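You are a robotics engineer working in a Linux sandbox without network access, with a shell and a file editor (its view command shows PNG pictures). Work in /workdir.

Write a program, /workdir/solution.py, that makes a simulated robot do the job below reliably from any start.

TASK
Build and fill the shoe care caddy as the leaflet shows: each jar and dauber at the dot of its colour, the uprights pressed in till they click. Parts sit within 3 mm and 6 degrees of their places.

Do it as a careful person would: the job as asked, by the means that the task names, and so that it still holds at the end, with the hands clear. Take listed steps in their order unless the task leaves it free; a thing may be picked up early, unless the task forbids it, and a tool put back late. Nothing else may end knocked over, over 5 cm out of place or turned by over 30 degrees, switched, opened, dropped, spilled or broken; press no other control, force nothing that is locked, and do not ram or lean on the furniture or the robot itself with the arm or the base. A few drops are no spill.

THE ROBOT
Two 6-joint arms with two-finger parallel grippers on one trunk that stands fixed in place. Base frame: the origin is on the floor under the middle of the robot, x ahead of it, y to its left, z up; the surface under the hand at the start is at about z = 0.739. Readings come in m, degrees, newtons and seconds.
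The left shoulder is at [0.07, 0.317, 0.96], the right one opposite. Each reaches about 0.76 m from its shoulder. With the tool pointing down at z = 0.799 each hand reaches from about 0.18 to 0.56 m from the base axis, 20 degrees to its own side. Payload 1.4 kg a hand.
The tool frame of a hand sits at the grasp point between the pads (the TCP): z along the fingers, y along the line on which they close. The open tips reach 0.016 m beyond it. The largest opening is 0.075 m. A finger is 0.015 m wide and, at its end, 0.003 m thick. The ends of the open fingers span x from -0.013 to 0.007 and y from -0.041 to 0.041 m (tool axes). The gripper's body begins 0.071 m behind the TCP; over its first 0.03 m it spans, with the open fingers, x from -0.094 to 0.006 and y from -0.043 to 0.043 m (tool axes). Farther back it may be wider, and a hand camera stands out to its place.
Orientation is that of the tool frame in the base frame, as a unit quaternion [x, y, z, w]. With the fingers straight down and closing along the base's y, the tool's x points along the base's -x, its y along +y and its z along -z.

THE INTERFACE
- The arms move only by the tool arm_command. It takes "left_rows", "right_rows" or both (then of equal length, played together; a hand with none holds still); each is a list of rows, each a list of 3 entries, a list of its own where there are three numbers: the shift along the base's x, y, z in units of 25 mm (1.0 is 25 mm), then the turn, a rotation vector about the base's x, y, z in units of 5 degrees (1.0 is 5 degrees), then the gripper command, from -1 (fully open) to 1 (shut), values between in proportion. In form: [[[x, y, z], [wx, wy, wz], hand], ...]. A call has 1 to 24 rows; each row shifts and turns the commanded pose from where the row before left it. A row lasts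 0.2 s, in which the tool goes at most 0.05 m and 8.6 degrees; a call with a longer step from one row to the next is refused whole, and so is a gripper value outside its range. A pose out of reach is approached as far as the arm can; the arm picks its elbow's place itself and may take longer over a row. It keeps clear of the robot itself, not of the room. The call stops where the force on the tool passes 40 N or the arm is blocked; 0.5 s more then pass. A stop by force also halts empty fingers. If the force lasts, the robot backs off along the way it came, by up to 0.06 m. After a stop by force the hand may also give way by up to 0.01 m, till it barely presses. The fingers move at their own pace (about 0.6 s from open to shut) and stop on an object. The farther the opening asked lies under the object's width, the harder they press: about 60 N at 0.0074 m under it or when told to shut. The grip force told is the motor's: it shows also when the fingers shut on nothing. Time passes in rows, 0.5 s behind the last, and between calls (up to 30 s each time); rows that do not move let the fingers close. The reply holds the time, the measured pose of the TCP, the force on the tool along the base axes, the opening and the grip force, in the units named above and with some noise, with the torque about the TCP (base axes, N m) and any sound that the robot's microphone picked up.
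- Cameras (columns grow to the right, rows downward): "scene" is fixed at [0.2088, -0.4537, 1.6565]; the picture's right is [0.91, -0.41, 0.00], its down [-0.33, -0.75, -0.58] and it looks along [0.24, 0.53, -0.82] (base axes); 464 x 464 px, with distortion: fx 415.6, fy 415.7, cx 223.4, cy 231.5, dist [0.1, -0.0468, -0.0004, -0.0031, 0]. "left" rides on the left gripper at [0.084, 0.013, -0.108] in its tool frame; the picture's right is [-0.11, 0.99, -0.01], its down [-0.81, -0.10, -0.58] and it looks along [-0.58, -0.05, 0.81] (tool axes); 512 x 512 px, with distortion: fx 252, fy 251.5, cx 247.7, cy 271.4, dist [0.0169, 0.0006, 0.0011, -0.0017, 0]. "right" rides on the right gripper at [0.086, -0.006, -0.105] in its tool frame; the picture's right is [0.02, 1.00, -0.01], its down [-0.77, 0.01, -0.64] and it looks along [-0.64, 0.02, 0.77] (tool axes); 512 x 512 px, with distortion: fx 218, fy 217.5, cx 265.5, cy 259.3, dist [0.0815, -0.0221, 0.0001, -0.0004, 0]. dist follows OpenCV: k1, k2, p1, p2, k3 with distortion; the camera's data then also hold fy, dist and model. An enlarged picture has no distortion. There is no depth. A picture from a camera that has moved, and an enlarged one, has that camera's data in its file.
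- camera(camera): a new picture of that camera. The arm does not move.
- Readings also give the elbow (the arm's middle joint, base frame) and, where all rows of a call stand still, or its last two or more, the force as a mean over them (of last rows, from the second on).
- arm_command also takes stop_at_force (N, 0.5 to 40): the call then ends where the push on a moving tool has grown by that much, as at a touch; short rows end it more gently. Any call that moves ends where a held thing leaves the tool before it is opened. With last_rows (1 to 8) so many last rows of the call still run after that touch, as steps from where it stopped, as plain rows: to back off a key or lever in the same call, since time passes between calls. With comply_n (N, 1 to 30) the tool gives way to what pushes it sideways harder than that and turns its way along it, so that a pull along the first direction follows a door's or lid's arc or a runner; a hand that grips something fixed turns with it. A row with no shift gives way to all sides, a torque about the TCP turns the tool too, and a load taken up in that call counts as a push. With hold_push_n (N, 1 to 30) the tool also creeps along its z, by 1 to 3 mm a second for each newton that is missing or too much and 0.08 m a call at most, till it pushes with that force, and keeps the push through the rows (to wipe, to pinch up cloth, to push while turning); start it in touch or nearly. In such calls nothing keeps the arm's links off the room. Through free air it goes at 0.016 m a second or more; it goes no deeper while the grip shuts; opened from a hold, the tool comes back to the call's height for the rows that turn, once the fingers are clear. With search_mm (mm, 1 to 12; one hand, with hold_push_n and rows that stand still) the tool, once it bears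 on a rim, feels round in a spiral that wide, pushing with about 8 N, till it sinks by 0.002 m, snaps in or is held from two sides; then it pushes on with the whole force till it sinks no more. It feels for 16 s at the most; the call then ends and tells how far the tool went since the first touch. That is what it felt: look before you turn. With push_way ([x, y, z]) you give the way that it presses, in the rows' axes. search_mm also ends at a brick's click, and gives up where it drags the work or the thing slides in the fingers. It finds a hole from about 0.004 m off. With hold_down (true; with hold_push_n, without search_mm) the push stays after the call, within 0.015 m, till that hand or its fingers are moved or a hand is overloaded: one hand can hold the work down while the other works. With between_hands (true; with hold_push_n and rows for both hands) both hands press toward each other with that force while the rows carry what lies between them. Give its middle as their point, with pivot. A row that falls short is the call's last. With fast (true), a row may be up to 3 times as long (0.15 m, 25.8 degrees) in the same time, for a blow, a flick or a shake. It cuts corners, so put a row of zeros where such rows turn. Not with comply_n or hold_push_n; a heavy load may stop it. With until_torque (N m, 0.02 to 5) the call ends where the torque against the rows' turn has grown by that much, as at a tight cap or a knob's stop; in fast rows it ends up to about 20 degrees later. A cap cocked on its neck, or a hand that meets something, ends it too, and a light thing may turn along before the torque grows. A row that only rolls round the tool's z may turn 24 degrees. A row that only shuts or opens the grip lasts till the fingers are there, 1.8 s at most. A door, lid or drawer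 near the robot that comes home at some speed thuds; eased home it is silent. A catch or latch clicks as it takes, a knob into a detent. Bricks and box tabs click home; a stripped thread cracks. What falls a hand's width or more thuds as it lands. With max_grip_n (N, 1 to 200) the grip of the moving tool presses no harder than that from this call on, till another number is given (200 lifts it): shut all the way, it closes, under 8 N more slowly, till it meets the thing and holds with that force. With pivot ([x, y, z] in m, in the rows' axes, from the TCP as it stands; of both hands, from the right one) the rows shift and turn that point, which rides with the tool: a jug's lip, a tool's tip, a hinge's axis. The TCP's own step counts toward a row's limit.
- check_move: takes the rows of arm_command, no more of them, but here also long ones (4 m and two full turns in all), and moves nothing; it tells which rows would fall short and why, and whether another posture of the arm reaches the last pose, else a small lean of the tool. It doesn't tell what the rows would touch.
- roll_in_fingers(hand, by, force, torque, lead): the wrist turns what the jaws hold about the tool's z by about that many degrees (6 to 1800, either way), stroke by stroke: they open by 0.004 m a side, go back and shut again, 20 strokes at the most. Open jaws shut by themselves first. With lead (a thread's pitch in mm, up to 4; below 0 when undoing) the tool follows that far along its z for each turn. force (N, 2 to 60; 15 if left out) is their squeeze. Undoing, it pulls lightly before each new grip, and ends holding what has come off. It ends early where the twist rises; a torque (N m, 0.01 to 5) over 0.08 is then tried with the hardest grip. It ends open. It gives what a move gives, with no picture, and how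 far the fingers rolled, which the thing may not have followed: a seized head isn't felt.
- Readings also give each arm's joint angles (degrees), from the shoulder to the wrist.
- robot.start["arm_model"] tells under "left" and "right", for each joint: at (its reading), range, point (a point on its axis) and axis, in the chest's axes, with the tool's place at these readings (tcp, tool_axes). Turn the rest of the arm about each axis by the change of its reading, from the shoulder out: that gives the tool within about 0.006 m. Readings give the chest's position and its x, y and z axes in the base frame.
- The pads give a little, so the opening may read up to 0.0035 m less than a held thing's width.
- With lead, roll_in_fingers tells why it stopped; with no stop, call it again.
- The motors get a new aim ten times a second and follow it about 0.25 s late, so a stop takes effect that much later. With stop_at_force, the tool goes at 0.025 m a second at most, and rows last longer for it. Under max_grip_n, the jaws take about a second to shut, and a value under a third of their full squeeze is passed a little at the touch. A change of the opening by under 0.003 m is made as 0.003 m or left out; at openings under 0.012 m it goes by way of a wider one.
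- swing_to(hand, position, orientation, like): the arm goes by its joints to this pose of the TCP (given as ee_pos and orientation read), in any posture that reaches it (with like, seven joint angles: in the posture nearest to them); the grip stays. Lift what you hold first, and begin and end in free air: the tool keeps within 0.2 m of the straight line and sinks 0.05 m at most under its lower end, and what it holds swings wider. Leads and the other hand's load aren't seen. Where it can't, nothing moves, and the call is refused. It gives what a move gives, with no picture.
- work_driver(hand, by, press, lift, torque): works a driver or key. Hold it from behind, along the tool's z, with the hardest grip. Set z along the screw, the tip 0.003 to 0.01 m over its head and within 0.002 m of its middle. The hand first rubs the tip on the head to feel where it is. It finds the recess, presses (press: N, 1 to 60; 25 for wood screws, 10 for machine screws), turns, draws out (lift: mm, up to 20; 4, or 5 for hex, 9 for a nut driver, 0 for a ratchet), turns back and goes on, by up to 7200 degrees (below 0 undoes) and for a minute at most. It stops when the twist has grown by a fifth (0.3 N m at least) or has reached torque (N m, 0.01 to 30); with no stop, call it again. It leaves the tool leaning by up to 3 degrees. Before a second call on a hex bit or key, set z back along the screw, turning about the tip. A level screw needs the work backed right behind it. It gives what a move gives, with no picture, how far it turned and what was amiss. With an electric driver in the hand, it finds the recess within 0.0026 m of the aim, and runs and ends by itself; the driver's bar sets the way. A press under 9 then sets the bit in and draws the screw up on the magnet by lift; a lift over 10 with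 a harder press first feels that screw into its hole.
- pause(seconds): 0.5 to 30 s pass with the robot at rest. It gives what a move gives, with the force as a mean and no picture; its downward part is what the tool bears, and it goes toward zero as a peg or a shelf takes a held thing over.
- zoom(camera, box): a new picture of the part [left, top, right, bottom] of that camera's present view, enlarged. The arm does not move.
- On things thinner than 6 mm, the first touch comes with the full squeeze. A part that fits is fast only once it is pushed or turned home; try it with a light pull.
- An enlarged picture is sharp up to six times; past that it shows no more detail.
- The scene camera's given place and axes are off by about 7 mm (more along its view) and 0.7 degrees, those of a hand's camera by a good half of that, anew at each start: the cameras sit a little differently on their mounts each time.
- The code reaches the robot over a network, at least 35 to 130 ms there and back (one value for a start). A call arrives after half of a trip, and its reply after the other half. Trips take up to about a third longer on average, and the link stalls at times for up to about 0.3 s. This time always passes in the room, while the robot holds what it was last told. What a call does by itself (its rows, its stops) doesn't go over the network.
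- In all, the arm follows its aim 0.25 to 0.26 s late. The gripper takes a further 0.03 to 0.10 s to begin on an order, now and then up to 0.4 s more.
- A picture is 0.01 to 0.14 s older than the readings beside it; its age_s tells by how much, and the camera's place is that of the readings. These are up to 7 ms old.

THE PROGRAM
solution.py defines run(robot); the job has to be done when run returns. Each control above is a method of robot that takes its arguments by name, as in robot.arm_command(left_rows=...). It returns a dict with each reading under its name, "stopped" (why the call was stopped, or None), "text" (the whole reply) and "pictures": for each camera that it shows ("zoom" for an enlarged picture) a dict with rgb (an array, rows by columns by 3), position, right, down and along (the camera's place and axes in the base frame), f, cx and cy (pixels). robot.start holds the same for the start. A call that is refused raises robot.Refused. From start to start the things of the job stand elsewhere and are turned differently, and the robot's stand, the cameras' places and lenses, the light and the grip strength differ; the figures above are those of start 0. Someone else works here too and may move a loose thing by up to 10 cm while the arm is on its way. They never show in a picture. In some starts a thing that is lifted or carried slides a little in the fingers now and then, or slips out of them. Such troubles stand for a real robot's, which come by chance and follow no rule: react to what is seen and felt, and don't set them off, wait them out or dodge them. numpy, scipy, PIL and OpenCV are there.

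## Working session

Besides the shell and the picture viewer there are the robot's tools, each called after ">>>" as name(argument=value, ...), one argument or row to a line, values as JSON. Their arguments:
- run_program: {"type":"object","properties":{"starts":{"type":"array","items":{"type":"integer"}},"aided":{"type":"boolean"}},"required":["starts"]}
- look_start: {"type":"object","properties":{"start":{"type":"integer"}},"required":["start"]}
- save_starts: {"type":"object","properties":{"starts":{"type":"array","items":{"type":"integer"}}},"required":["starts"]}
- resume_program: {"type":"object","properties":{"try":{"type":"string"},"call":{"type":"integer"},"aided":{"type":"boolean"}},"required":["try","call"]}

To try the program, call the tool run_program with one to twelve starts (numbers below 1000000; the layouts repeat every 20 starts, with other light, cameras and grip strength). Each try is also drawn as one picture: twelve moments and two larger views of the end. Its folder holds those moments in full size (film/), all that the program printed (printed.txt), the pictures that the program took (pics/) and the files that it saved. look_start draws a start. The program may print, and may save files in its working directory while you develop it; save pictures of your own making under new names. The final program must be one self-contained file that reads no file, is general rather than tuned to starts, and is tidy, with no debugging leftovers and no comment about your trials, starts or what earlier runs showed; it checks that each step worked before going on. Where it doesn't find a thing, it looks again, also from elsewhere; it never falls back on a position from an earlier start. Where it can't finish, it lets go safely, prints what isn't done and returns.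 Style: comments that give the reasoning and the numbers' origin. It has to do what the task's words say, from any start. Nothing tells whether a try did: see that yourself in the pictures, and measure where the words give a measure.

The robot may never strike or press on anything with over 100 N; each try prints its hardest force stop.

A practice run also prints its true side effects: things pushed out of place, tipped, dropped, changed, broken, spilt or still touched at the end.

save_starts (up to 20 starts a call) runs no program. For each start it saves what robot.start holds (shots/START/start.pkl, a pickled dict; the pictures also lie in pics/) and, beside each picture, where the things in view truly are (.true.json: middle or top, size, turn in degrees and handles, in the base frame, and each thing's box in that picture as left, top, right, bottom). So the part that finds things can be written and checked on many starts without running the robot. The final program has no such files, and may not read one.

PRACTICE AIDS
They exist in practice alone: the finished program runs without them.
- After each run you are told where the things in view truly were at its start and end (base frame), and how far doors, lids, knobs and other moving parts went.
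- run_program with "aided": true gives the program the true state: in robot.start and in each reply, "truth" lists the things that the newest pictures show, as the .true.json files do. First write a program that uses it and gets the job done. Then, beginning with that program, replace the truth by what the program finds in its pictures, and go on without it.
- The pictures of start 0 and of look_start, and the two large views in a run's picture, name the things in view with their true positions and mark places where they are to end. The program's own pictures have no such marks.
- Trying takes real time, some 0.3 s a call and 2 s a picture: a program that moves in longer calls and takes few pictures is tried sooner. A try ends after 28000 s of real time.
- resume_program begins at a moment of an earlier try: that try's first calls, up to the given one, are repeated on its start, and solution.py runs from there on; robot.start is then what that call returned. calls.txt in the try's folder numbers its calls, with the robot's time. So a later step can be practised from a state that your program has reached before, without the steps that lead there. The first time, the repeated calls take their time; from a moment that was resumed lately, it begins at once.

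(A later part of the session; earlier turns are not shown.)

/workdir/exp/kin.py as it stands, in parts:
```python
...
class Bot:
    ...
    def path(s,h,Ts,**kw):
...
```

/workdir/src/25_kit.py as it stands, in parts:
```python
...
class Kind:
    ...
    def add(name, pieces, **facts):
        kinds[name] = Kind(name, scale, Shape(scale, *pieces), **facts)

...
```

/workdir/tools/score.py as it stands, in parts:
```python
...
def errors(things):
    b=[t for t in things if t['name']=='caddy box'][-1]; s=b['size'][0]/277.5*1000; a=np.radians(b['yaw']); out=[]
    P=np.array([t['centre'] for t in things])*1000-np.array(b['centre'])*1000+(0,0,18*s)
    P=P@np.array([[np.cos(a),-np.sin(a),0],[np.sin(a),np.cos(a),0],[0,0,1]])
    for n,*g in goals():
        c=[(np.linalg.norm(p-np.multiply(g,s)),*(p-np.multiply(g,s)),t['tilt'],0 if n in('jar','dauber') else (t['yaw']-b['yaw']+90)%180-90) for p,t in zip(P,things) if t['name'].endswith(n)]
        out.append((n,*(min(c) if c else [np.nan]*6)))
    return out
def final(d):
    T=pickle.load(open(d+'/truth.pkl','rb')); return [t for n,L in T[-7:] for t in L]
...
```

```bash
cd /workdir && cat src/75_seat.py src/80_job.py
```

```text
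# ------------------------------------------------------------------------------------------------
# Seating. The fits leave half a millimetre, less than the arms can be trusted for, so both cameras
# measure the part against the box at every step.
# ------------------------------------------------------------------------------------------------
# Jaws centre and square what they hold; it is free only to shift and turn between the pads.
CREEP_SPREAD = spread((1.5, 0.3, 1.5), (0.3, 2, 0.3))      # from one look to the next
GRIP_SPREAD = spread((2.5, 1.2, 2.5), (1, 3, 1))           # as it was taken
SLIP_SPREAD = spread((7, 1.2, 7), (4, 12, 1.5))            # when it has slid or cocked in the fingers
BOX_SPREAD = spread((2, 2, 0.01), (0.001, 0.001, 1))
SEATED_SPREAD = spread(0.8, 0.7)
LOADED_CAMERA_SPREAD = spread(2, 0.5)
PUSHES = (10, 16, 22, 28, 33)       # N; a push fit takes up to about 25, and the robot stops a call at 40
CLEAR_OF_TENON = 40 * MM            # an opening; a finger that rubs tilts an upright out of its catch


class Watch:
    """A picture from each hand, with the box and the given parts in it fitted to both."""

    def __init__(self, room, points, parts):
        self.room = room
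        self.views = {arm: arm.look_at(points, 0.035) for arm in room.arms}
        self.cameras = {arm: Link(view.pose, LOADED_CAMERA_SPREAD) for arm, view in self.views.items()}
        for widening, tries in ((1, 1), (4, 12)):
            self.box = Link(room.box.pose, widening * BOX_SPREAD)
            self.chains = {room.box: [self.box]} | {part: self.seated_chain(part) for part in parts}
            if best_of(tries, self.box, self.links(), lambda: self.fit(3 * MM, *self.chains), 0.7) > 0.5:
                return
        raise Trouble("the box is not where it was")

    def seated_chain(self, part, widening=1):
        return [self.box, Link(inverse(self.room.box.pose) @ seat_of(self.room, part), widening * SEATED_SPREAD)]

    def links(self):
        return [*self.cameras.values(), *(chain[-1] for chain in self.chains.values())]

    def fit(self, tolerance, *judged):
        """Fits all things together, and returns the match of those to be judged."""
        hiding = {*self.room.obstacles(), *(arm.held for arm in self.views if arm.held)}
        sights = {thing: [Sight(view, thing.shape, self.cameras[arm], chain, hiding - {thing})
                          for arm, view in self.views.items()] for thing, chain in self.chains.items()}
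        fit(sum(sights.values(), []), tolerance)
        # Each camera tells what the other one cannot, so the far one counts as much as the near one.
        sights = [sight for thing in judged for sight in sights[thing]]
        return np.average([match([sight]) for sight in sights],
                          weights=[np.clip(len(sight.points), 1, 60) ** 2 for sight in sights])

    def add(self, part, chain, tries, enough):
        """Fits one more part, which hangs on this chain of links. Returns its match."""
        self.chains[part] = chain
        best_of(tries, chain[-1], self.links(), lambda: self.fit(2 * MM, part), enough)
        part.pose = chain[0].pose @ chain[1].pose
        return self.fit(0.8 * MM, part)

    def grip_link(self, arm, sigma):
        """The link from a hand's camera to the part that it holds."""
        to_camera = inverse(self.views[arm].pose) @ arm.tool
        return Link(to_camera @ arm.held.in_hand, sigma, to_camera @ shift(PAD * MM * UP))

    def add_held(self, arm, sigmas, enough=0.9):
        """Fits the part in a hand, allowing it ever more freedom till it matches well enough."""
        part, results = arm.held, []
        for sigma in sigmas:
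            grip = self.grip_link(arm, sigma)
            tries = 40 if sigma is SLIP_SPREAD else 8
            # More freedom always matches a little better, so it has to earn its place.
            results.append((self.add(part, [self.cameras[arm], grip], tries, enough) - 0.04 * len(results), grip))
            if results[-1][0] > enough - 0.05:
                break
        grip = max(results, key=lambda result: result[0])[1]
        edges = self.add(part, [self.cameras[arm], grip], 1, enough)
        if edges < 0.35:
            raise Trouble(f"the {part.name} does not sit in the hand as it did")
        part.in_hand = inverse(arm.tool) @ self.views[arm].pose @ grip.pose
        return edges

    def check_slot(self, arm):
        """Its rack hides most of a short divider's slot; in the hand it is plain to see."""
        part, in_hand, matches = arm.held, arm.held.in_hand, []
        for part.in_hand in (in_hand @ END_FOR_END, in_hand):
            matches.append(self.add(part, [self.cameras[arm], self.grip_link(arm, GRIP_SPREAD)], 12, 1))
        print("SLOT", np.round(matches, 2))
        if matches[0] > matches[1] + 0.02:
            part.in_hand = in_hand @ END_FOR_END
            raise Trouble(f"the {part.name} has its slot at the other end")

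    def note_poses(self):
        for thing, chain in self.chains.items():
            thing.pose = functools.reduce(np.matmul, [link.pose for link in chain])


def seat_of(room, part):
    """The part's seat, turned to whichever of the poses that look alike is nearest to the part's."""
    seat = room.box.pose @ part.goal
    turn, count = heading(inverse(seat) @ part.pose), len(part.kind.turns)
    if count <= 2:
        turn = np.rint(turn * count / (2 * np.pi)) * 2 * np.pi / count
    return seat @ spin(Z, turn)


def is_in_place(room, part, share):
    """Whether a part is within this share of the 3 mm and 6 degrees that the task allows.

    Height is what the cameras measure worst, and a part that was felt to bear has no error in it.
    """
    middle = shift(part.shape.middle)
    miss = difference(seat_of(room, part) @ middle, part.pose @ middle)
    return length(miss[:3] * (1, 1, 0.6)) < share * 3 * MM and length(miss[3:]) < share * 6 * DEG


def leading_end(part):
    return part.shape.corners[part.shape.corners[:, Z] < 0.5 * MM]


def seat_for_grip(room, arm):
    """The seat of the held part, turned as suits the way it is held."""
    choice = room.arms.index(arm), 0
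    stop = seat_stop(room, arm.held, present_grip(arm), room.box.pose, [])
    return stop.pose_for(choice)


def carry_to_seat(room, arm):
    """Brings the part over its seat, and posts the other hand to watch."""
    part, grip, seat = arm.held, inverse(arm.held.in_hand), seat_for_grip(room, arm)
    # What has to be watched is how a part enters its guides, or, if it has none, how it comes to rest.
    poses = seat @ shift(np.outer((part.kind.entry * part.kind.guided, 0, part.kind.entry + HOVER), UP))
    postures = arm.joints_for(np.array([*poses @ grip, seat @ grip @ BACKED_OFF]))
    points = part.kind.balls[::3, :3]
    if part.kind.guided:
        points = np.vstack([points, np.resize(leading_end(part), (len(part.kind.balls) // 2, 3))])
    room.park(arm.other)
    room.travel(arm, postures[2])
    go_and_view(room, arm.other, apply(poses[0], points + 2 * MM * UP),
                eyes=[(arm.frames(postures[0])[-1] @ arm.mount)[:3, 3]],
                other=arm.balls(postures, arm.width))
    arm.settle(poses[2] @ grip, 2 * MM)


def wiggle(arm, frame, radius):
    """Three circles about the frame's z axis; they find an opening, and break the friction in it."""
    angles = np.linspace(0, 6 * np.pi, 23)
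    steps = spin(Z, angles)[:, :3, X] * radius * np.abs(np.sin(angles / 6))[:, None] ** 0.5
    arm.play(shift(steps @ frame[:3, :3].T) @ arm.aim)


def press_till_click(arm, free_lead, wanted, hardest=PUSHES[-1]):
    """Presses the upright in the jaws down till so many catches hold. Returns the last push."""
    start, push = arm.tool, 0
    for force in PUSHES:
        if arm.catches.holding < wanted and force <= hardest:
            joints, push = arm.joints_for(shift((arm.tool - start)[Z, 3] * UP) @ start), force
            arm.play([arm.pressing(joints, -each * UP) for each in (force - 3, force)])
    # Rocking frees an upright that is canted, but it would lever out one that has clicked before.
    if arm.catches.holding < wanted and arm.held:
        wiggle(arm, np.eye(4), 3 * MM)
    # Ease off in stages, or the wrist swings back.
    arm.play([advance(arm.stated_tool, free_lead + share * (arm.lead - free_lead)) for share in (0.7, 0.4, 0.1)])
    arm.play([advance(arm.stated_tool, free_lead)])
    return push


def press_home(room, upright, wanted):
    """Takes a seated upright by its tenon and presses it a little harder than it needed at first.

    Returns whether the hand got away from it without levering it out again.
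    """
    but = [upright]
    cost, leg = slide_leg(room, upright, holds_at(room, upright, upright.pose, but), upright.pose, upright.pose, but)
    if np.isinf(cost):
        raise Trouble("there is no way to press an upright again")
    close_in(room, upright, leg)
    free_lead = leg.arm.lead
    grasp(leg.arm, upright, leg.grip)
    leg.arm.held = None
    press_till_click(leg.arm, free_lead, wanted, upright.click_force + 6)
    holding = room.catches.holding
    let_go(leg.arm, CLEAR_OF_TENON)
    check_seated(room, upright)
    return room.catches.holding >= holding


class Fitting:
    """A held part on its way into its seat. Heights count from the seat, along the way in."""

    def __init__(self, room, arm):
        self.room, self.arm, self.part = room, arm, arm.held
        self.entry, self.play = self.part.kind.entry, self.part.kind.play
        self.free_lead = arm.lead
        self.expected = 0.98        # the match that the part should reach
        self.look(GRIP_SPREAD)

    def look(self, sigma=CREEP_SPREAD):
        room, arm, part = self.room, self.arm, self.part
        part.pose = arm.tool @ part.in_hand
        watch = Watch(room, part.corners, part.mates)
        # Shade lowers the match as the part goes in, but only slowly; a sudden drop is a slip.
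        self.expected = max(watch.add_held(arm, [sigma, SLIP_SPREAD], self.expected - 0.08),
                            self.expected - 0.03)
        if part.kind.name == "short divider" and sigma is GRIP_SPREAD:
            watch.check_slot(arm)
        watch.note_poses()
        # The mates have play in their own seats, and the part has to follow their tops.
        leans = [place(mate.pose - seat_of(room, mate), mate.shape.size * UP) for mate in part.mates]
        seat = shift(np.mean(leans or [0 * UP], 0)) @ seat_of(room, part)
        # The seat is counted from the part as it was seen, so that the arm's remaining error drops out.
        self.seat = arm.tool @ part.in_hand @ inverse(part.pose) @ seat

    def offsets(self):
        """Of the part's leading end from where it belongs: as last seen, plus what the arm did since."""
        end = leading_end(self.part)
        return apply(inverse(self.seat) @ self.arm.tool @ self.part.in_hand, end) - end

    @property
    def height(self):
        return self.offsets()[:, Z].mean()

    @property
    def aside(self):
        return length(self.offsets()[:, :2]).max()

    def tool_for(self, height):
        return self.seat @ shift(height * UP) @ inverse(self.part.in_hand)

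    def push(self):
        """The lead that contact has built up, in the seat's axes; 10 mm are 3 to 7 N."""
        return (self.arm.lead - self.free_lead)[:3] @ self.seat[:3, :3]

    def relax(self):
        self.arm.play([advance(self.arm.stated_tool, self.free_lead)])

    def draw_out(self):
        """Straight back without turning, since the part may still be in its guides."""
        self.relax()
        way = self.seat[:3, Z] * max(self.entry + 6 * MM - self.height, 0)
        self.arm.glide(shift(way) @ self.arm.tool, 4 * MM)
        self.expected = 0.98
        self.look(GRIP_SPREAD)

    def line_up(self, height):
        """Brings the part square over its opening. Fine moves hunt, so a few are as good as many."""
        arm = self.arm
        if arm.room(arm.joints_for(np.array([self.tool_for(0), self.tool_for(height)]))).min() < 0:
            raise Trouble(f"the wrist cannot turn the {self.part.name} square as it sits in the hand")
        arm.settle(self.tool_for(height + 3 * MM), 1.2 * MM)
        self.look()
        for _ in range(3):
            if self.aside > self.play:
                arm.settle(self.tool_for(height), 0.6 * MM)
                self.look()
        self.free_lead = arm.lead
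        if self.aside > self.play + 3 * MM:
            raise arm.mishap(f"the {self.part.name} does not line up with its seat")

    def push_in(self, bottom):
        """Goes in by steps. False if the part hangs up before it is down to the given height."""
        # No floor stops a peg, and the joints slip by half a millimetre too far, so it is aimed short.
        deepest, enough = np.array((0.4, 1.1) if self.part.kind.name == "peg" else (-2, 0.5)) * MM
        lined_up, stalls = self.tool_for(0), 0
        for _ in range(25):
            before = self.height
            self.arm.glide(self.tool_for(max(self.height - 5 * MM, deepest)), 2.5 * MM)
            self.look()
            if self.height < enough or (self.height < bottom and self.push()[Z] < -4 * MM):
                return True
            if self.height > max(before - MM, bottom):
                wiggle(self.arm, self.seat, (3 + 1.5 * stalls) * MM)
                self.look()
            stalls = stalls + 1 if self.height > max(before - MM, bottom) else 0
            jammed = stalls > 2 or length(self.push()[:2]) > 10 * MM or self.push()[Z] < -20 * MM
            if jammed or length(difference(lined_up, self.tool_for(0))[3:]) > 10 * DEG:
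                break
        return self.height < bottom

    def lower(self):
        """No walls guide a jar or the brush, so it is centred while it barely clears the floor."""
        for height, rounds in ((9 * MM, 1), (1.5 * MM, 4)):
            for allowed in np.linspace(0.8, 1.6, rounds) * MM:
                for _ in range(6):
                    # Once it bears on something, more corrections would only drag the box along.
                    if length(self.push()) > 12 * MM:
                        height = self.height + 1.5 * MM
                        self.relax()
                    if self.aside > allowed or abs(self.height - height) > 1.5 * MM:
                        self.arm.correct(self.tool_for(height))
                self.look()
                if self.aside < allowed + 0.3 * MM and self.height < height + 2 * MM:
                    break
        return self.height < 7 * MM


def check_seated(room, part, share=0.75):
    """Measures a part against the box. A quarter of the task's tolerance is kept for the error of that."""
    watch = Watch(room, part.corners, part.mates)
    edges = watch.add(part, [watch.box, Link(part.local, 2 * SEATED_SPREAD)], 6, 0.85)
    watch.note_poses()
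    print("SEATED", round(edges, 2), (twist(inverse(seat_of(room, part)) @ part.pose) / spread(1, 1)).round(1))
    return edges > 0.35 and is_in_place(room, part, share)


def seat_part(room, arm):
    """Puts the held part in, lets go, and looks whether it sits right."""
    fitting, part, wanted = Fitting(room, arm), arm.held, room.catches.holding + 1
    # An upright's catch holds it about 1.5 mm up until it is pressed.
    bottom = {"upright": 3.5, "peg": 1.8}.get(part.kind.name, 2.5) * MM
    for _ in range(4):
        fitting.line_up(fitting.entry + 2.5 * MM)
        if fitting.push_in(bottom) if part.kind.guided else fitting.lower():
            break
        fitting.draw_out()
    else:
        raise arm.mishap(f"the {part.name} hangs up short of its seat")
    clicks = part.kind.name == "upright"
    if clicks:
        part.click_force = max(press_till_click(arm, fitting.free_lead, wanted), PUSHES[0])
    elif part.kind.guided:
        fitting.relax()
    silent = clicks and room.catches.holding < wanted
    part.tie_to(room.box)
    let_go(arm, CLEAR_OF_TENON * clicks)
    if not check_seated(room, part):
        raise Trouble(f"the {part.name} does not sit in its place")
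    if silent:
        raise Trouble("the upright did not click")
    part.done = True


def is_still_seated(room, part):
    """Looks at a part with both hands, from up to three pairs of places."""
    points, eyes = apply(part.pose, part.kind.balls[:, :3]), []
    for _ in range(3):
        for arm in room.arms:
            go_and_view(room, arm, points, [part], eyes[-2:])
            eyes.append((arm.tool @ arm.mount)[:3, 3])
        # Taking it out again has its risks too, so less is kept for the measuring error than at first.
        if check_seated(room, part, 0.9):
            return True
    return False
# ------------------------------------------------------------------------------------------------
# The job.
# ------------------------------------------------------------------------------------------------
def dot_colours(room, views, dots):
    """The creams' names for three dots: red, brown and black are ever less red, in any light."""
    redness = []
    for dot in dots:
        points = apply(room.box.pose, circle(dot, 2.0) * room.scale * MM)
        redness.append(np.median([tint(view.colours_at(points))[:, 0]
                                  for view in best_views(views, points + MM * UP, [room.box], 5)]))
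    return [CREAMS[rank] for rank in np.argsort(np.argsort(redness)[::-1])]


def list_parts(room, views):
    """The parts in the leaflet's order, each with its place in the box."""
    kinds = kinds_of_parts(room.scale)
    pose, room.box = room.box.pose, Part(kinds["box"])
    room.box.pose = pose
    jars = dot_colours(room, views, [(x, JAR_Y, BOX_FLOOR) for x in DOT_X])
    daubers = dot_colours(room, views, [(x + SMALL_DOT_OFFSET, DAUBER_Y, BOX_HEIGHT) for x in DOT_X])

    def part(name, x, y, z=0.0, colour=None, turn=np.eye(4)):
        return Part(kinds[name], colour, shift(np.array([x, y, BOX_FLOOR + z]) * room.scale * MM) @ turn)

    spine = part("long divider", 0, SPINE_Y)
    ribs = [part("short divider", x, SPINE_Y - SHORT_SLOT_Y) for x in (-SHORT_X, SHORT_X)]
    filling = [part("brush", 0, BRUSH_Y),
               *[part("jar", x, JAR_Y, colour=colour) for x, colour in zip(DOT_X, jars)],
               *[part("dauber", x, DAUBER_Y, colour=colour) for x, colour in zip(DOT_X, daubers)]]
    uprights = [part("upright", x, SPINE_Y) for x in (-MORTISE_X, MORTISE_X)]
    bar = part("bar", 0, SPINE_Y, SHOULDER)
    pegs = [part("peg", x, SPINE_Y + PEG_TIP_Y, PEG_HOLE, turn=ON_SIDE) for x in (-MORTISE_X, MORTISE_X)]
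    bar.mates = uprights
    for rib, peg, upright in zip(ribs, pegs, uprights):
        rib.mates, peg.mates = [spine], [upright]
    return [spine, *ribs, *filling, *uprights, bar, *pegs]


def get_ready(room):
    """Calibrates the arms and finds the box, the parts and the free table."""
    for arm in room.arms:
        # Shut jaws hide the least. Straight up is the one way known to be free.
        arm.opening = 4 * MM
        arm.play([shift(UP * max(0, room.table + 0.26 - arm.aim[Z, 3])) @ arm.aim])
    room.park_both()
    views = calibrate(room)
    learn_table_colour(room, views)
    room.parts = list_parts(room, views)
    find_walls(room, Overview(room, views))
    look_everywhere(room, views, 4)


def place_box(room):
    for leg in plan_box_move(room):
        slide(room, room.box, leg._replace(start=room.box.pose))
        if not look_closely(room, room.box, 6):
            raise Trouble("the box is not where it was left")


def advance_part(room, part):
    """Takes a part one leg further on its way into the box."""
    if part.pose is None:
        raise Trouble(f"the {part.name} is not to be seen")
    holder = next((arm for arm in room.arms if arm.held is part), None)
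    cost, leg = plan_carry(room, part, holder)
    print("PLAN", round(cost, 1), leg.arm.name, leg.end is not None)
    if cost > 4 and not (holder or part.kind.rack or part.box or part.askew) and (draw := plan_draw(room, part)):
        slide(room, part, draw)
        stray = 20
    elif cost > 8 and not (holder or part.racked) and (legs := plan_handover(room, part, cost)):
        hand_over(room, part, *legs)
        return
    else:
        if np.isinf(cost):
            if holder or not len(part.kind.holds) or not (clearing := plan_clearing(room, part)):
                raise Trouble(f"there is no way to bring the {part.name} to its place")
            part, leg = clearing
        if not holder:
            pick_up(room, part, leg)
        if leg.end is None:
            carry_to_seat(room, leg.arm)
            seat_part(room, leg.arm)
            return
        put_down(room, part, leg)
        stray = 5
    if not look_closely(room, part, stray):
        raise Trouble(f"the {part.name} is not where it was left")


def recover(room, failures):
    """Frees the hands and looks at everything anew; the more often it has failed, the closer."""
    for arm in sorted(room.arms, key=lambda arm: bool(arm.held)):
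        # If the way straight back is barred, the way to the parking place still gets the hand clear.
        with contextlib.suppress(Trouble):
            back_away(room, arm)
    for arm in room.arms:
        # A grip that keeps failing is given up, so that the part is taken anew.
        if arm.held and failures % 3 == 0:
            set_aside(room, arm)
    look_everywhere(room, [], min(3 + failures, 6))
    # The wide views are good to a few millimetres, enough to tell a part that was knocked aside.
    for part in room.parts:
        part.done = part.done and is_in_place(room, part, 2.5)


def secure_uprights(room, uprights):
    """Bar and pegs may lever an upright out of its catch, and the sound does not tell which.

    The one nearest to where a hand last worked comes first.
    """
    hands = np.array([arm.tool[:3, 3] for arm in room.arms])
    for upright in sorted(uprights, key=lambda upright: upright.distance(hands).min()):
        if room.catches.holding < len(uprights):
            if not any(press_home(room, upright, len(uprights)) for _ in range(3)):
                print("An upright was pressed home three times, but it may have left its catch again.")
    # A snap right behind a pop goes unheard. Both are pressed home now, so none is owing any more.
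    room.catches.holding = len(uprights)


def build(room):
    """Takes the leaflet's steps in their order. Gives up when one of them has failed eight times."""
    failures, legs = collections.Counter(), collections.Counter()
    troubled = box_placed = False
    # Nothing but friction keeps the jars and the brush in place, so they are measured again at the end.
    unchecked = [part for part in room.parts if not part.kind.guided]
    while True:
        part = next((part for part in room.parts if not part.done), None)
        uprights = [each for each in room.parts if each.kind.name == "upright" and each.done]
        try:
            if troubled:
                recover(room, failures[part])
                troubled = False
            elif not box_placed:
                # The job can be done where the box stands, so two tries at moving it are enough.
                box_placed = failures[part] > 0
                place_box(room)
                box_placed = True
            elif room.catches.holding != len(uprights) and len(room.free_arms()) == 2:
                secure_uprights(room, uprights)
            elif part:
                legs[part] += 1
                advance_part(room, part)
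            elif unchecked:
                unchecked[-1].done = is_still_seated(room, unchecked[-1])
                unchecked.pop()
            else:
                return
        except Trouble as trouble:
            print(f"Trouble: {trouble}.")
            failures[part] += 1
            troubled = True
        if failures[part] == 8 or legs[part] == 20:
            return


def run(robot):
    room = Room(robot)
    for _ in range(3):
        try:
            get_ready(room)
            build(room)
            break
        except Trouble as trouble:
            print(f"Trouble: {trouble}.")
    for step, arm in itertools.product((back_away, set_aside, back_away, set_aside, Room.park), room.arms):
        with contextlib.suppress(Trouble):
            if arm.held or step is not set_aside:
                step(room, arm)
    missing = [part.name for part in room.parts if not part.done] if room.parts else ["all parts"]
    if room.catches.holding < 2:
        missing.append("the uprights' click")
    print(f"Not done: {', '.join(missing)}." if missing else "The caddy is built and filled.")
```

```bash
cd /workdir && cat > tmp/pegs2.py <<'E'
import sys,glob,numpy as np
sys.path.insert(0,'/workdir/tools'); from score import *
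np.set_printoptions(precision=1,suppress=True,linewidth=150)
A=[];U=[]
for d in sorted(glob.glob('/workdir/runs/04[1-4]*')):
    try: E=errors(final(d))
    except Exception as e: continue
    P=[e for e in E if e[0]=='peg']; Up=[e for e in E if e[0]=='upright']; B=[e for e in E if e[0]=='bar'][0]
    for p,u in zip(P,Up):
        if p[1]<10:
            A.append(p[2:5]);U.append(u[2:5])
            if p[1]>2.2: print(d[14:],np.array(p[1:]),'up',np.array(u[2:]),'bar',np.array(B[2:5]))
A=np.array(A);U=np.array(U)
print(len(A),A.mean(0),A.std(0),U.mean(0),U.std(0))
E
python tmp/pegs2.py; grep -n "PEG" src/25_kit.py; python - <<'E'
import sys; sys.path.insert(0,'/workdir/tools'); from score import *
F=final('/workdir/runs/044_start87')
seen=set()
for t in F[::-1]:
    k=(t['name'],tuple(np.round(t['centre'][:2],1)))
    if t['name'] in('peg','caddy box','upright','bar') or 'upright' in t['name'] or 'bar' in t['name']:
        if k not in seen: seen.add(k); print({a:b for a,b in t.items() if a not in('box','handles')})
E
ls runs/044_start87
```

```text
041_start64 [ 2.7  0.6  2.4 -1.2 12.  -1. ] up [0.5 1.1 0.3 0.  0. ] bar [-0.9  1.   0.6]
041_start71 [ 2.2  1.3  1.7 -0.6 12.   1. ] up [-0.3  1.2 -0.7  0.   0. ] bar [ 0.5 -0.1  0.1]
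042_start79 [ 2.3  0.3 -1.1 -2.  11.   1. ] up [-0.1 -1.  -1.   0.   0. ] bar [-0.4  0.1 -0.6]
044_start84 [ 2.7 -1.2  2.2 -1.2 28.  -2. ] up [-0.9  0.4  0.3  0.   0. ] bar [0.7 0.5 0.6]
044_start87 [ 2.3  1.4 -1.7 -0.8 12.   1. ] up [ 0.8 -0.4  0.6  0.   0. ] bar [0.6 1.1 0.3]
044_start87 [ 3.7 -0.8  3.5 -0.8  8.   0. ] up [0.4 1.7 0.6 0.  1. ] bar [0.6 1.1 0.3]
044_start90 [ 2.5 -0.6 -2.  -1.3  8.  -1. ] up [-0.8 -0.5 -0.2  0.   0. ] bar [ 0.2 -0.1  0.4]
044_start91 [ 2.4 -1.   1.5 -1.6 11.  -1. ] up [ 0.2  0.4 -0.7  0.   1. ] bar [-0.4 -0.6  0.1]
60 [-0.2  0.3 -1. ] [0.7 1.1 0.4] [-0.1  0.1 -0.2] [0.5 0.8 0.4]
35:SHOULDER, PEG_HOLE, UPRIGHT_HEIGHT = 114.7, 136.2, 149.9
37:PEG_SHAFT = 41.1
38:PEG_TIP_Y = 21.7                    # beyond the spine; the head is then 1.5 mm short of the bar
175:         *[ring((0, y, PEG_HOLE), 4.3, Y) for y in (-9.85, 9.85)]],
190:        [turned((2.6, 0), (4, 4.1), (4, PEG_SHAFT)),
191:         turned((8, PEG_SHAFT), (8, 55.3), (6.6, 56.7)).painted("blue")],
{'name': 'upright', 'centre': [0.322, 0.164, 0.824], 'size': [0.016, 0.041, 0.152], 'yaw': 93.0, 'tilt': 0, 'foot_top_z': [0.748, 0.9]}
{'name': 'upright', 'centre': [0.337, -0.082, 0.824], 'size': [0.016, 0.041, 0.152], 'yaw': 94.0, 'tilt': 0, 'foot_top_z': [0.747, 0.9]}
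{'name': 'peg', 'centre': [0.332, -0.081, 0.885], 'size': [0.016, 0.058, 0.016], 'yaw': -87.0, 'tilt': 8, 'foot_top_z': [0.875, 0.896]}
{'name': 'peg', 'centre': [0.314, 0.163, 0.885], 'size': [0.016, 0.058, 0.016], 'yaw': -86.0, 'tilt': 12, 'foot_top_z': [0.874, 0.897]}
{'name': 'handle bar', 'centre': [0.33, 0.041, 0.872], 'size': [0.291, 0.037, 0.016], 'yaw': -87.0, 'tilt': 0, 'foot_top_z': [0.864, 0.881]}
{'name': 'caddy box', 'centre': [0.337, 0.042, 0.757], 'size': [0.283, 0.165, 0.037], 'yaw': -87.0, 'tilt': 0, 'foot_top_z': [0.739, 0.776]}
calls.txt
cp1019.pkl
cp1079.pkl
cp221.pkl
cp269.pkl
cp336.pkl
cp412.pkl
cp457.pkl
cp493.pkl
cp529.pkl
cp585.pkl
cp646.pkl
cp682.pkl
cp736.pkl
cp789.pkl
cp845.pkl
cp905.pkl
cp958.pkl
film
film.png
log.txt
moves.pkl
pics
printed.txt
r0201.jpg
r0221.jpg
r0224.jpg
r0273.jpg
r0339.jpg
r0415.jpg
r0461.jpg
r0497.jpg
r0533.jpg
r0589.jpg
r0650.jpg
r0687.jpg
r0740.jpg
r0794.jpg
r0850.jpg
r0908.jpg
r0963.jpg
r1023.jpg
r1083.jpg
solution.py
truth.pkl
w0240.jpg
w0243.jpg
w0246.jpg
w0249.jpg
w0252.jpg
w0255.jpg
w0258.jpg
w0261.jpg
w0264.jpg
w0269.jpg
w0288.jpg
w0292.jpg
w0298.jpg
w0307.jpg
w0310.jpg
w0313.jpg
w0316.jpg
w0319.jpg
w0322.jpg
w0325.jpg
w0328.jpg
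w0331.jpg
w0336.jpg
w0353.jpg
w0360.jpg
w0371.jpg
w0375.jpg
w0383.jpg
w0386.jpg
w0389.jpg
w0392.jpg
w0395.jpg
w0398.jpg
w0401.jpg
w0404.jpg
w0407.jpg
w0412.jpg
w0440.jpg
w0444.jpg
w0449.jpg
w0453.jpg
w0457.jpg
w0475.jpg
w0479.jpg
w0486.jpg
w0489.jpg
w0493.jpg
w0513.jpg
w0518.jpg
w0522.jpg
w0525.jpg
w0529.jpg
w0667.jpg
w0671.jpg
w0674.jpg
w0678.jpg
w0682.jpg
w0707.jpg
w0710.jpg
w0713.jpg
w0716.jpg
w0719.jpg
w0722.jpg
w0725.jpg
w0728.jpg
w0731.jpg
w0736.jpg
w0759.jpg
w0763.jpg
w0766.jpg
w0769.jpg
w0772.jpg
w0775.jpg
w0778.jpg
w0781.jpg
w0784.jpg
w0789.jpg
w0816.jpg
w0819.jpg
w0822.jpg
w0825.jpg
w0828.jpg
w0831.jpg
w0834.jpg
w0837.jpg
w0840.jpg
w0845.jpg
w0867.jpg
w0870.jpg
w0875.jpg
w0878.jpg
w0881.jpg
w0884.jpg
w0887.jpg
w0890.jpg
w0893.jpg
w0896.jpg
w0905.jpg
w0923.jpg
w0929.jpg
w0932.jpg
w0935.jpg
w0938.jpg
w0941.jpg
w0944.jpg
w0947.jpg
w0950.jpg
w0958.jpg
w0980.jpg
w0984.jpg
w0987.jpg
w0990.jpg
w0993.jpg
w0996.jpg
w0999.jpg
w1002.jpg
w1005.jpg
w1008.jpg
w1011.jpg
w1014.jpg
w1019.jpg
w1040.jpg
w1044.jpg
w1053.jpg
w1056.jpg
w1059.jpg
w1062.jpg
w1065.jpg
w1068.jpg
w1071.jpg
w1074.jpg
w1079.jpg
w1097.jpg
w1101.jpg
w1107.jpg
w1110.jpg
w1113.jpg
w1116.jpg
w1119.jpg
w1122.jpg
w1125.jpg
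w1128.jpg
w1131.jpg
w1136.jpg
w1140.jpg
w1144.jpg
w1149.jpg
w1154.jpg
```

```bash
cd /workdir && cat src/00_head.py && grep -n 'print(' src/*.py | cut -c1-190 && awk 'length>110{print FILENAME":"FNR": "$0}' src/*.py
```

```text
"""Build and fill the shoe care caddy."""
import collections
import contextlib
import functools
import itertools
import re

import cv2
import numpy as np
from scipy import ndimage
from scipy.optimize import least_squares
from scipy.spatial import ConvexHull
from scipy.spatial.transform import Rotation


class Trouble(Exception):
    """A step did not work. The text says what was seen or felt."""


class NoWay(Trouble):
    """A move could not be planned, so nothing has moved."""
src/60_find.py:369:    print("CLOSE", part.name, round(edges, 2), (difference(start, pose) / spread(1, 1)).round()[[0, 1, 5]], *[round(each[0], 2) for each in fits[:len(fits) // 4 * 4]])
src/65_plan.py:191:    print("HANDOVER", *[round(each[0], 1) for each in options[1:]], giving.min(1).round(1))
src/65_plan.py:334:    print("BOX", len(poses), round(present_cost, 1), np.sort(costs)[:2].round(1))
src/70_handle.py:17:    print("LAST LOOK", round(edges, 2), (difference(part.pose, pose) / spread(1, 1)).round(1))
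src/70_handle.py:36:    print("GRASP", round(arm.width * 1000, 1), round(grip["width"] * 1000, 1))
src/75_seat.py:81:        print("SLOT", np.round(matches, 2))
src/75_seat.py:295:    print("SEATED", round(edges, 2), (twist(inverse(seat_of(room, part)) @ part.pose) / spread(1, 1)).round(1))
src/80_job.py:66:    print("PLAN", round(cost, 1), leg.arm.name, leg.end is not None)
src/80_job.py:115:                print("An upright was pressed home three times, but it may have left its catch again.")
src/80_job.py:149:            print(f"Trouble: {trouble}.")
src/80_job.py:164:            print(f"Trouble: {trouble}.")
src/80_job.py:172:    print(f"Not done: {', '.join(missing)}." if missing else "The caddy is built and filled.")
src/20_shapes.py:98:         self.arms = np.sqrt(self.size @ self.size - self.size ** 2) / 2     # how far it reaches from each axis
src/25_kit.py:125:         return np.concatenate([pinch(grid(*points), width, (0, 180), range(0, 360, 15), gap=gap, cost=(7 - gap) / 2,
src/25_kit.py:126:                                      axes=(spin(Z, 90 * DEG), level, ON_SIDE)[axis], **more) for gap in (7, 3)])
src/25_kit.py:179:         rescues=[all_round(X, 15.7, [0], (-10, 10), (70, 25)), all_round(Y, 39.7, [0], [0], (70, 25), depth=11)])
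src/40_arm.py:93:     """Counts by ear how many of the uprights' catches hold: each snaps as it takes, and pops as it lets go."""
src/60_find.py:30:         table, wood = (np.vstack([view.colours_at(points)[view.shows(points)] for view in views if view.arm is arm])
src/60_find.py:212:         yaw = 0.1 if len(part.kind.turns) > 2 and abs(part.pose[Z, Z]) > 0.9 else millimetres * MM / reach / DEG
src/60_find.py:213:         link = Link(part.pose, spread((millimetres, millimetres, loose), (loose, loose, yaw)), shift(part.middle))
src/60_find.py:217:         sights = [Sight(view, part.shape, camera, [link], hiding, room.table + part.kind.rack * part.racked + MM)
src/60_find.py:225:     return fit_once(MM), (views[0].pose @ inverse(cameras[0].pose) @ link.pose if len(views) == 1 else link.pose)
src/60_find.py:250:     return best_of(16, link, [link], fit_once) if sights else 0, apply(link.pose, shape.points[[0, -1]])[:, :2]
src/60_find.py:282:     for enough, guesses in ((0.52, table_ends(room, overview)), (FOUND, zip(outline, np.roll(outline, -1, 0)))):
src/60_find.py:290:     middles, points, sides = np.array([thing.middle for thing in room.things()]), [top.points, FREE_AT_FIRST], []
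src/60_find.py:311:     bare = ndimage.binary_opening(overview.share("table", [room.table], room.things(), room.bare) > 0.2, iterations=2)
src/60_find.py:369:     print("CLOSE", part.name, round(edges, 2), (difference(start, pose) / spread(1, 1)).round()[[0, 1, 5]], *[round(each[0], 2) for each in fits[:len(fits) // 4 * 4]])
src/60_find.py:392:                 yield Candidate(colour + edges - 0.5 * length(part.middle - room.box.middle), part.pose, part.racked, False)
src/60_find.py:451:     found = [best(landings(rest), 6 * MM) for rest in RANDOM.choice(part.kind.rests, 600) @ RANDOM.choice(part.kind.flips, 600)]
src/60_find.py:454:         found = [best(pose @ middle @ strays(200, np.outer(np.linspace(0, 1.3, 200), sigma)) @ inverse(middle),
src/60_find.py:467:             colour = sum(overview.painted(view, part, part.pose[None])[0] for view in views) / max(len(views), 1)
src/65_plan.py:38:                 gaps[batch] = np.minimum(gaps[batch], room.clearance(arm, postures[batch], widths[batch], parked, but))
src/65_plan.py:177:     standing = np.where(grips["holding"][:, Z, Z] < -np.cos(25 * DEG), seating.min() + 2 * REGRIP_COST, np.inf)
src/65_plan.py:183:         for first, second in RANDOM.choice(grid(gives, takes).astype(int), 4000 * bool(len(gives) * len(takes))):
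src/65_plan.py:186:             if gap_between(*(carry_balls(leg.end @ leg.grip["taking"], leg.arm.hand_balls(leg.grip["width"] + 8 * MM))
src/65_plan.py:213:     return holds["cost"] + [posture_costs(room, arm, tools, holds["opening"], but) + (np.inf if arm.held else 0)
src/65_plan.py:260:         return np.clip(short, there, there + 4) + len(way) + length(np.diff(way, axis=0)[:, :3, 3]).sum() / 0.15
src/65_plan.py:263:         steps = RANDOM.uniform(-0.25, (0.03, 0.25, 0), (count, 3)) * RANDOM.uniform(0.4, 1, (count, 1)) * (1, 1, 0)
src/65_plan.py:307:             return upright, Leg(room.arms[choice[0]], grips[choice[1]], start.pose_for(choice), spot.pose_for(choice))
src/65_plan.py:339:                 prices, legs = zip(*[slide_leg(room, box, holds_at(room, box, start, [box]), start, end, [box])
src/70_handle.py:91:     for rests in (part.kind.on_table, [shift(-apply(hanging, part.shape.corners)[:, Z].min() * UP) @ hanging]):
src/75_seat.py:31:         return [self.box, Link(inverse(self.room.box.pose) @ seat_of(self.room, part), widening * SEATED_SPREAD)]
src/75_seat.py:66:             results.append((self.add(part, [self.cameras[arm], grip], tries, enough) - 0.04 * len(results), grip))
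src/75_seat.py:156:     arm.play([advance(arm.stated_tool, free_lead + share * (arm.lead - free_lead)) for share in (0.7, 0.4, 0.1)])
src/75_seat.py:167:     cost, leg = slide_leg(room, upright, holds_at(room, upright, upright.pose, but), upright.pose, upright.pose, but)
src/75_seat.py:295:     print("SEATED", round(edges, 2), (twist(inverse(seat_of(room, part)) @ part.pose) / spread(1, 1)).round(1))
src/80_job.py:67:     if cost > 4 and not (holder or part.kind.rack or part.box or part.askew) and (draw := plan_draw(room, part)):
```

```bash
cd /workdir && cat tools/ed.py dev/drv.py
```

```text
def sub(f,a,b):
    f='/workdir/'+f if '/' in f else __import__('glob').glob(f'/workdir/src/{f}*')[0]
    s=open(f).read(); assert s.count(a)==1,(f,a,s.count(a)); open(f,'w').write(s.replace(a,b))
def cut(f,a,z,b):
    """replace from the start of a up to the start of z (or the end if z is None)"""
    f='/workdir/'+f if '/' in f else __import__('glob').glob(f'/workdir/src/{f}*')[0]
    s=open(f).read(); assert s.count(a)==1,(f,a,s.count(a)); i=s.index(a); j=len(s) if z is None else s.index(z,i); open(f,'w').write(s[:i]+b+s[j:])
"""development driver: logging, checkpoints, overlays, score from the truth"""
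import lib, pickle, time, traceback, os, re, sys, gzip
from lib import *
sys.path.insert(0,'/workdir/tools'); from mont import mont
np.set_printoptions(precision=2,suppress=True,linewidth=200)
CFG=eval(open('/workdir/dev/cfg.txt').read())
class Spy:
    def __init__(s,robot,n=0): s.robot=robot; s.start=robot.start; s.Refused=robot.Refused; s.n=n; s.last=None
    def call(s,n,k):
        r=getattr(s.robot,n)(**k); s.n+=1; s.last=r
        if r.get('truth'): TRUTH.append((s.n,r['truth']))
        extra=[l for l in r['text'].split('\n') if 'hear' in l or 'sound' in l]
        if r.get('stopped') or extra: print('!!',s.n,r.get('stopped') or '',*extra)
        return r
    def __getattr__(s,n):
        if n.startswith('__'): raise AttributeError(n)
        return lambda **k: s.call(n,k)
    def __getstate__(s): return dict(n=s.n)
def overlay(sights,name):
    from u import show
    mont(show(sights),name,2)
def wrap(owner,name,after):
    f=getattr(owner,name)
    def g(*a,**k):
        try: return f(*a,**k)
        finally: after(*a)
    setattr(owner,name,g)
def hook():
    def looked(f,*a):
        if not hasattr(f,'seat'): return
        t=twist(inverse(f.seat)@f.arm.tool@f.part.in_hand)/spread(1,1)
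        print('  %d'%SPY[0].n,'off %.1f %.1f %.1f rot %.1f %.1f %.1f'%tuple(t),'push %.0f %.0f %.0f'%tuple(f.push()*1000),'m',*['%d'%(100*s.found.mean()) if len(s.found) else '-' for s in LAST[::-1]])
    wrap(lib.Fitting,'look',looked)
    wrap(lib.Watch,'add',lambda w,*a: overlay(LAST,'w%04d.jpg'%SPY[0].n))
    def fitted(s,*a): LAST[:]=s
    wrap(lib,'fit',fitted)
    wrap(lib,'fit_resting',lambda room,part,views,*a: len(views)<4 and overlay(LAST,'r%04d.jpg'%SPY[0].n))
    wrap(lib.Arm,'play',lambda a,aims: MOVES.append((SPY[0].n,a.name,len(aims),solve_joints(shift(a.shoulder),a.aim),solve_joints(shift(a.shoulder),a.stated_tool),a.joints,SPY[0].last.get(a.name+'_wrist_force'),a.held and a.held.name,a.width)))
SKIP=[];LAST=[];MOVES=[];TRUTH=[];SPY=[]
def save(room,tag):
    n=SPY[0].n; print('CHECKPOINT',n,tag,'cpu %.0f'%time.process_time()); pickle.dump(room,gzip.open('cp%d.pkl'%n,'wb',1))
def resume():
    room=pickle.load(gzip.open('/workdir/runs/%s/cp%d.pkl'%CFG['resume'],'rb')); K=kinds_of_parts(room.scale)
    for a in room.arms: a.robot=SPY[0]
    for p in [room.box]+room.parts:
        p.kind=K[p.kind.name]; p.shape=p.kind.shape
    return room
def induce():
    rng=np.random.default_rng(int(abs(SPY[0].start['pictures']['left']['f'])*1000)); send=lib.Arm.send; up=lib.pick_up; left={}; seen=collections.Counter()
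    def pick(room,part,leg):
        seen[part]+=1; left.clear(); up(room,part,leg)
        if seen[part]==1 and rng.random()<CFG['drop']: left[part]=int(rng.integers(*CFG.get('when',(3,40))))
    def snd(a,rows):
        if a.held in left and a.opening==0:
            k=left[a.held]; left[a.held]-=len(rows)
            if k<len(rows):
                print('DROP',a.held.name,SPY[0].n); left.clear(); z=[[0,0,0],[0,0,0]]; o=max(1-2*(a.width+.02)/.075,-1)
                send(a,(rows[:k]+[r[:2]+[o] for r in rows[k:k+2]]+[z+[o]])[-24:]); send(a,[[[0,0,.8],[0,0,0],o]]); a.aim=a.stated_tool; send(a,[z+[1]]); return 'the held thing left the tool'
        return send(a,rows)
    lib.pick_up=pick; lib.Arm.send=snd; ff=lib.find_part; saved=set()
    def fallen(room,ov,part,rests):
        n=SPY[0].n; new=part.lost_at is not None and part.lost_at.tobytes() not in saved
        if new: saved.add(part.lost_at.tobytes()); pickle.dump((room,ov,part),gzip.open('ff%d.pkl'%n,'wb',1))
        ok=ff(room,ov,part,rests)
        if part.lost_at is not None: print('FALLEN',n,*([int(part.askew),*(part.middle*1000).astype(int)] if ok else ['NO']))
        return ok
    lib.find_part=fallen; rec=lib.recover
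    def recover(room,failures):
        if failures>CFG.get('patience',3): 
            p=next(p for p in room.parts if not p.done); print('GIVE UP',p.name); p.done=True; SKIP.append(p); room.catches.holding+=p.name=='upright'
            if len(SKIP)>CFG.get('skips',1): raise KeyError('patience')
        try: rec(room,failures)
        finally:
            for p in SKIP: p.done=True
    lib.recover=recover
def run(robot):
    hook(); out=sys.stdout; sys.stdout=open('log.txt','w',buffering=1); SPY[:]=[Spy(robot,CFG['resume'][1] if CFG.get('resume') else 0)]
    try:
        step=lib.advance_part
        lib.advance_part=lambda room,part: (save(room,part.name),step(room,part))
        if CFG.get('resume'): room=resume(); lib.Room.__init__=lambda s,r: vars(s).update(vars(room)); lib.get_ready=lib.place_box=lambda room: None
        if CFG.get('drop'): induce()
        ss=lib.is_still_seated; lib.is_still_seated=lambda r,p: p in SKIP or ss(r,p)
        if CFG.get('only'):
            b=lib.build
            def build(room):
                for p in room.parts: p.done=not any(k in p.name for k in CFG['only'])
                SKIP[:]=skip=[p for p in room.parts if p.done]; CFG['skips']=len(skip)+2
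                room.catches.holding=sum(p.name=='upright' for p in skip)
                b(room)
                if CFG.get('exp'): __import__(CFG['exp']).experiment(room,SPY[0])
            lib.build=build
        lib.run(SPY[0])
    except Exception: print('CRASH',repr(sys.exception()),[(f.name,f.lineno) for f in traceback.extract_tb(sys.exception().__traceback__) if f.name!='g'])
    for c in ('scene','left','right'): SPY[0].camera(camera=c)
    sys.stdout=out; pickle.dump(MOVES,open('moves.pkl','wb')); pickle.dump(TRUTH,open('truth.pkl','wb'))
```

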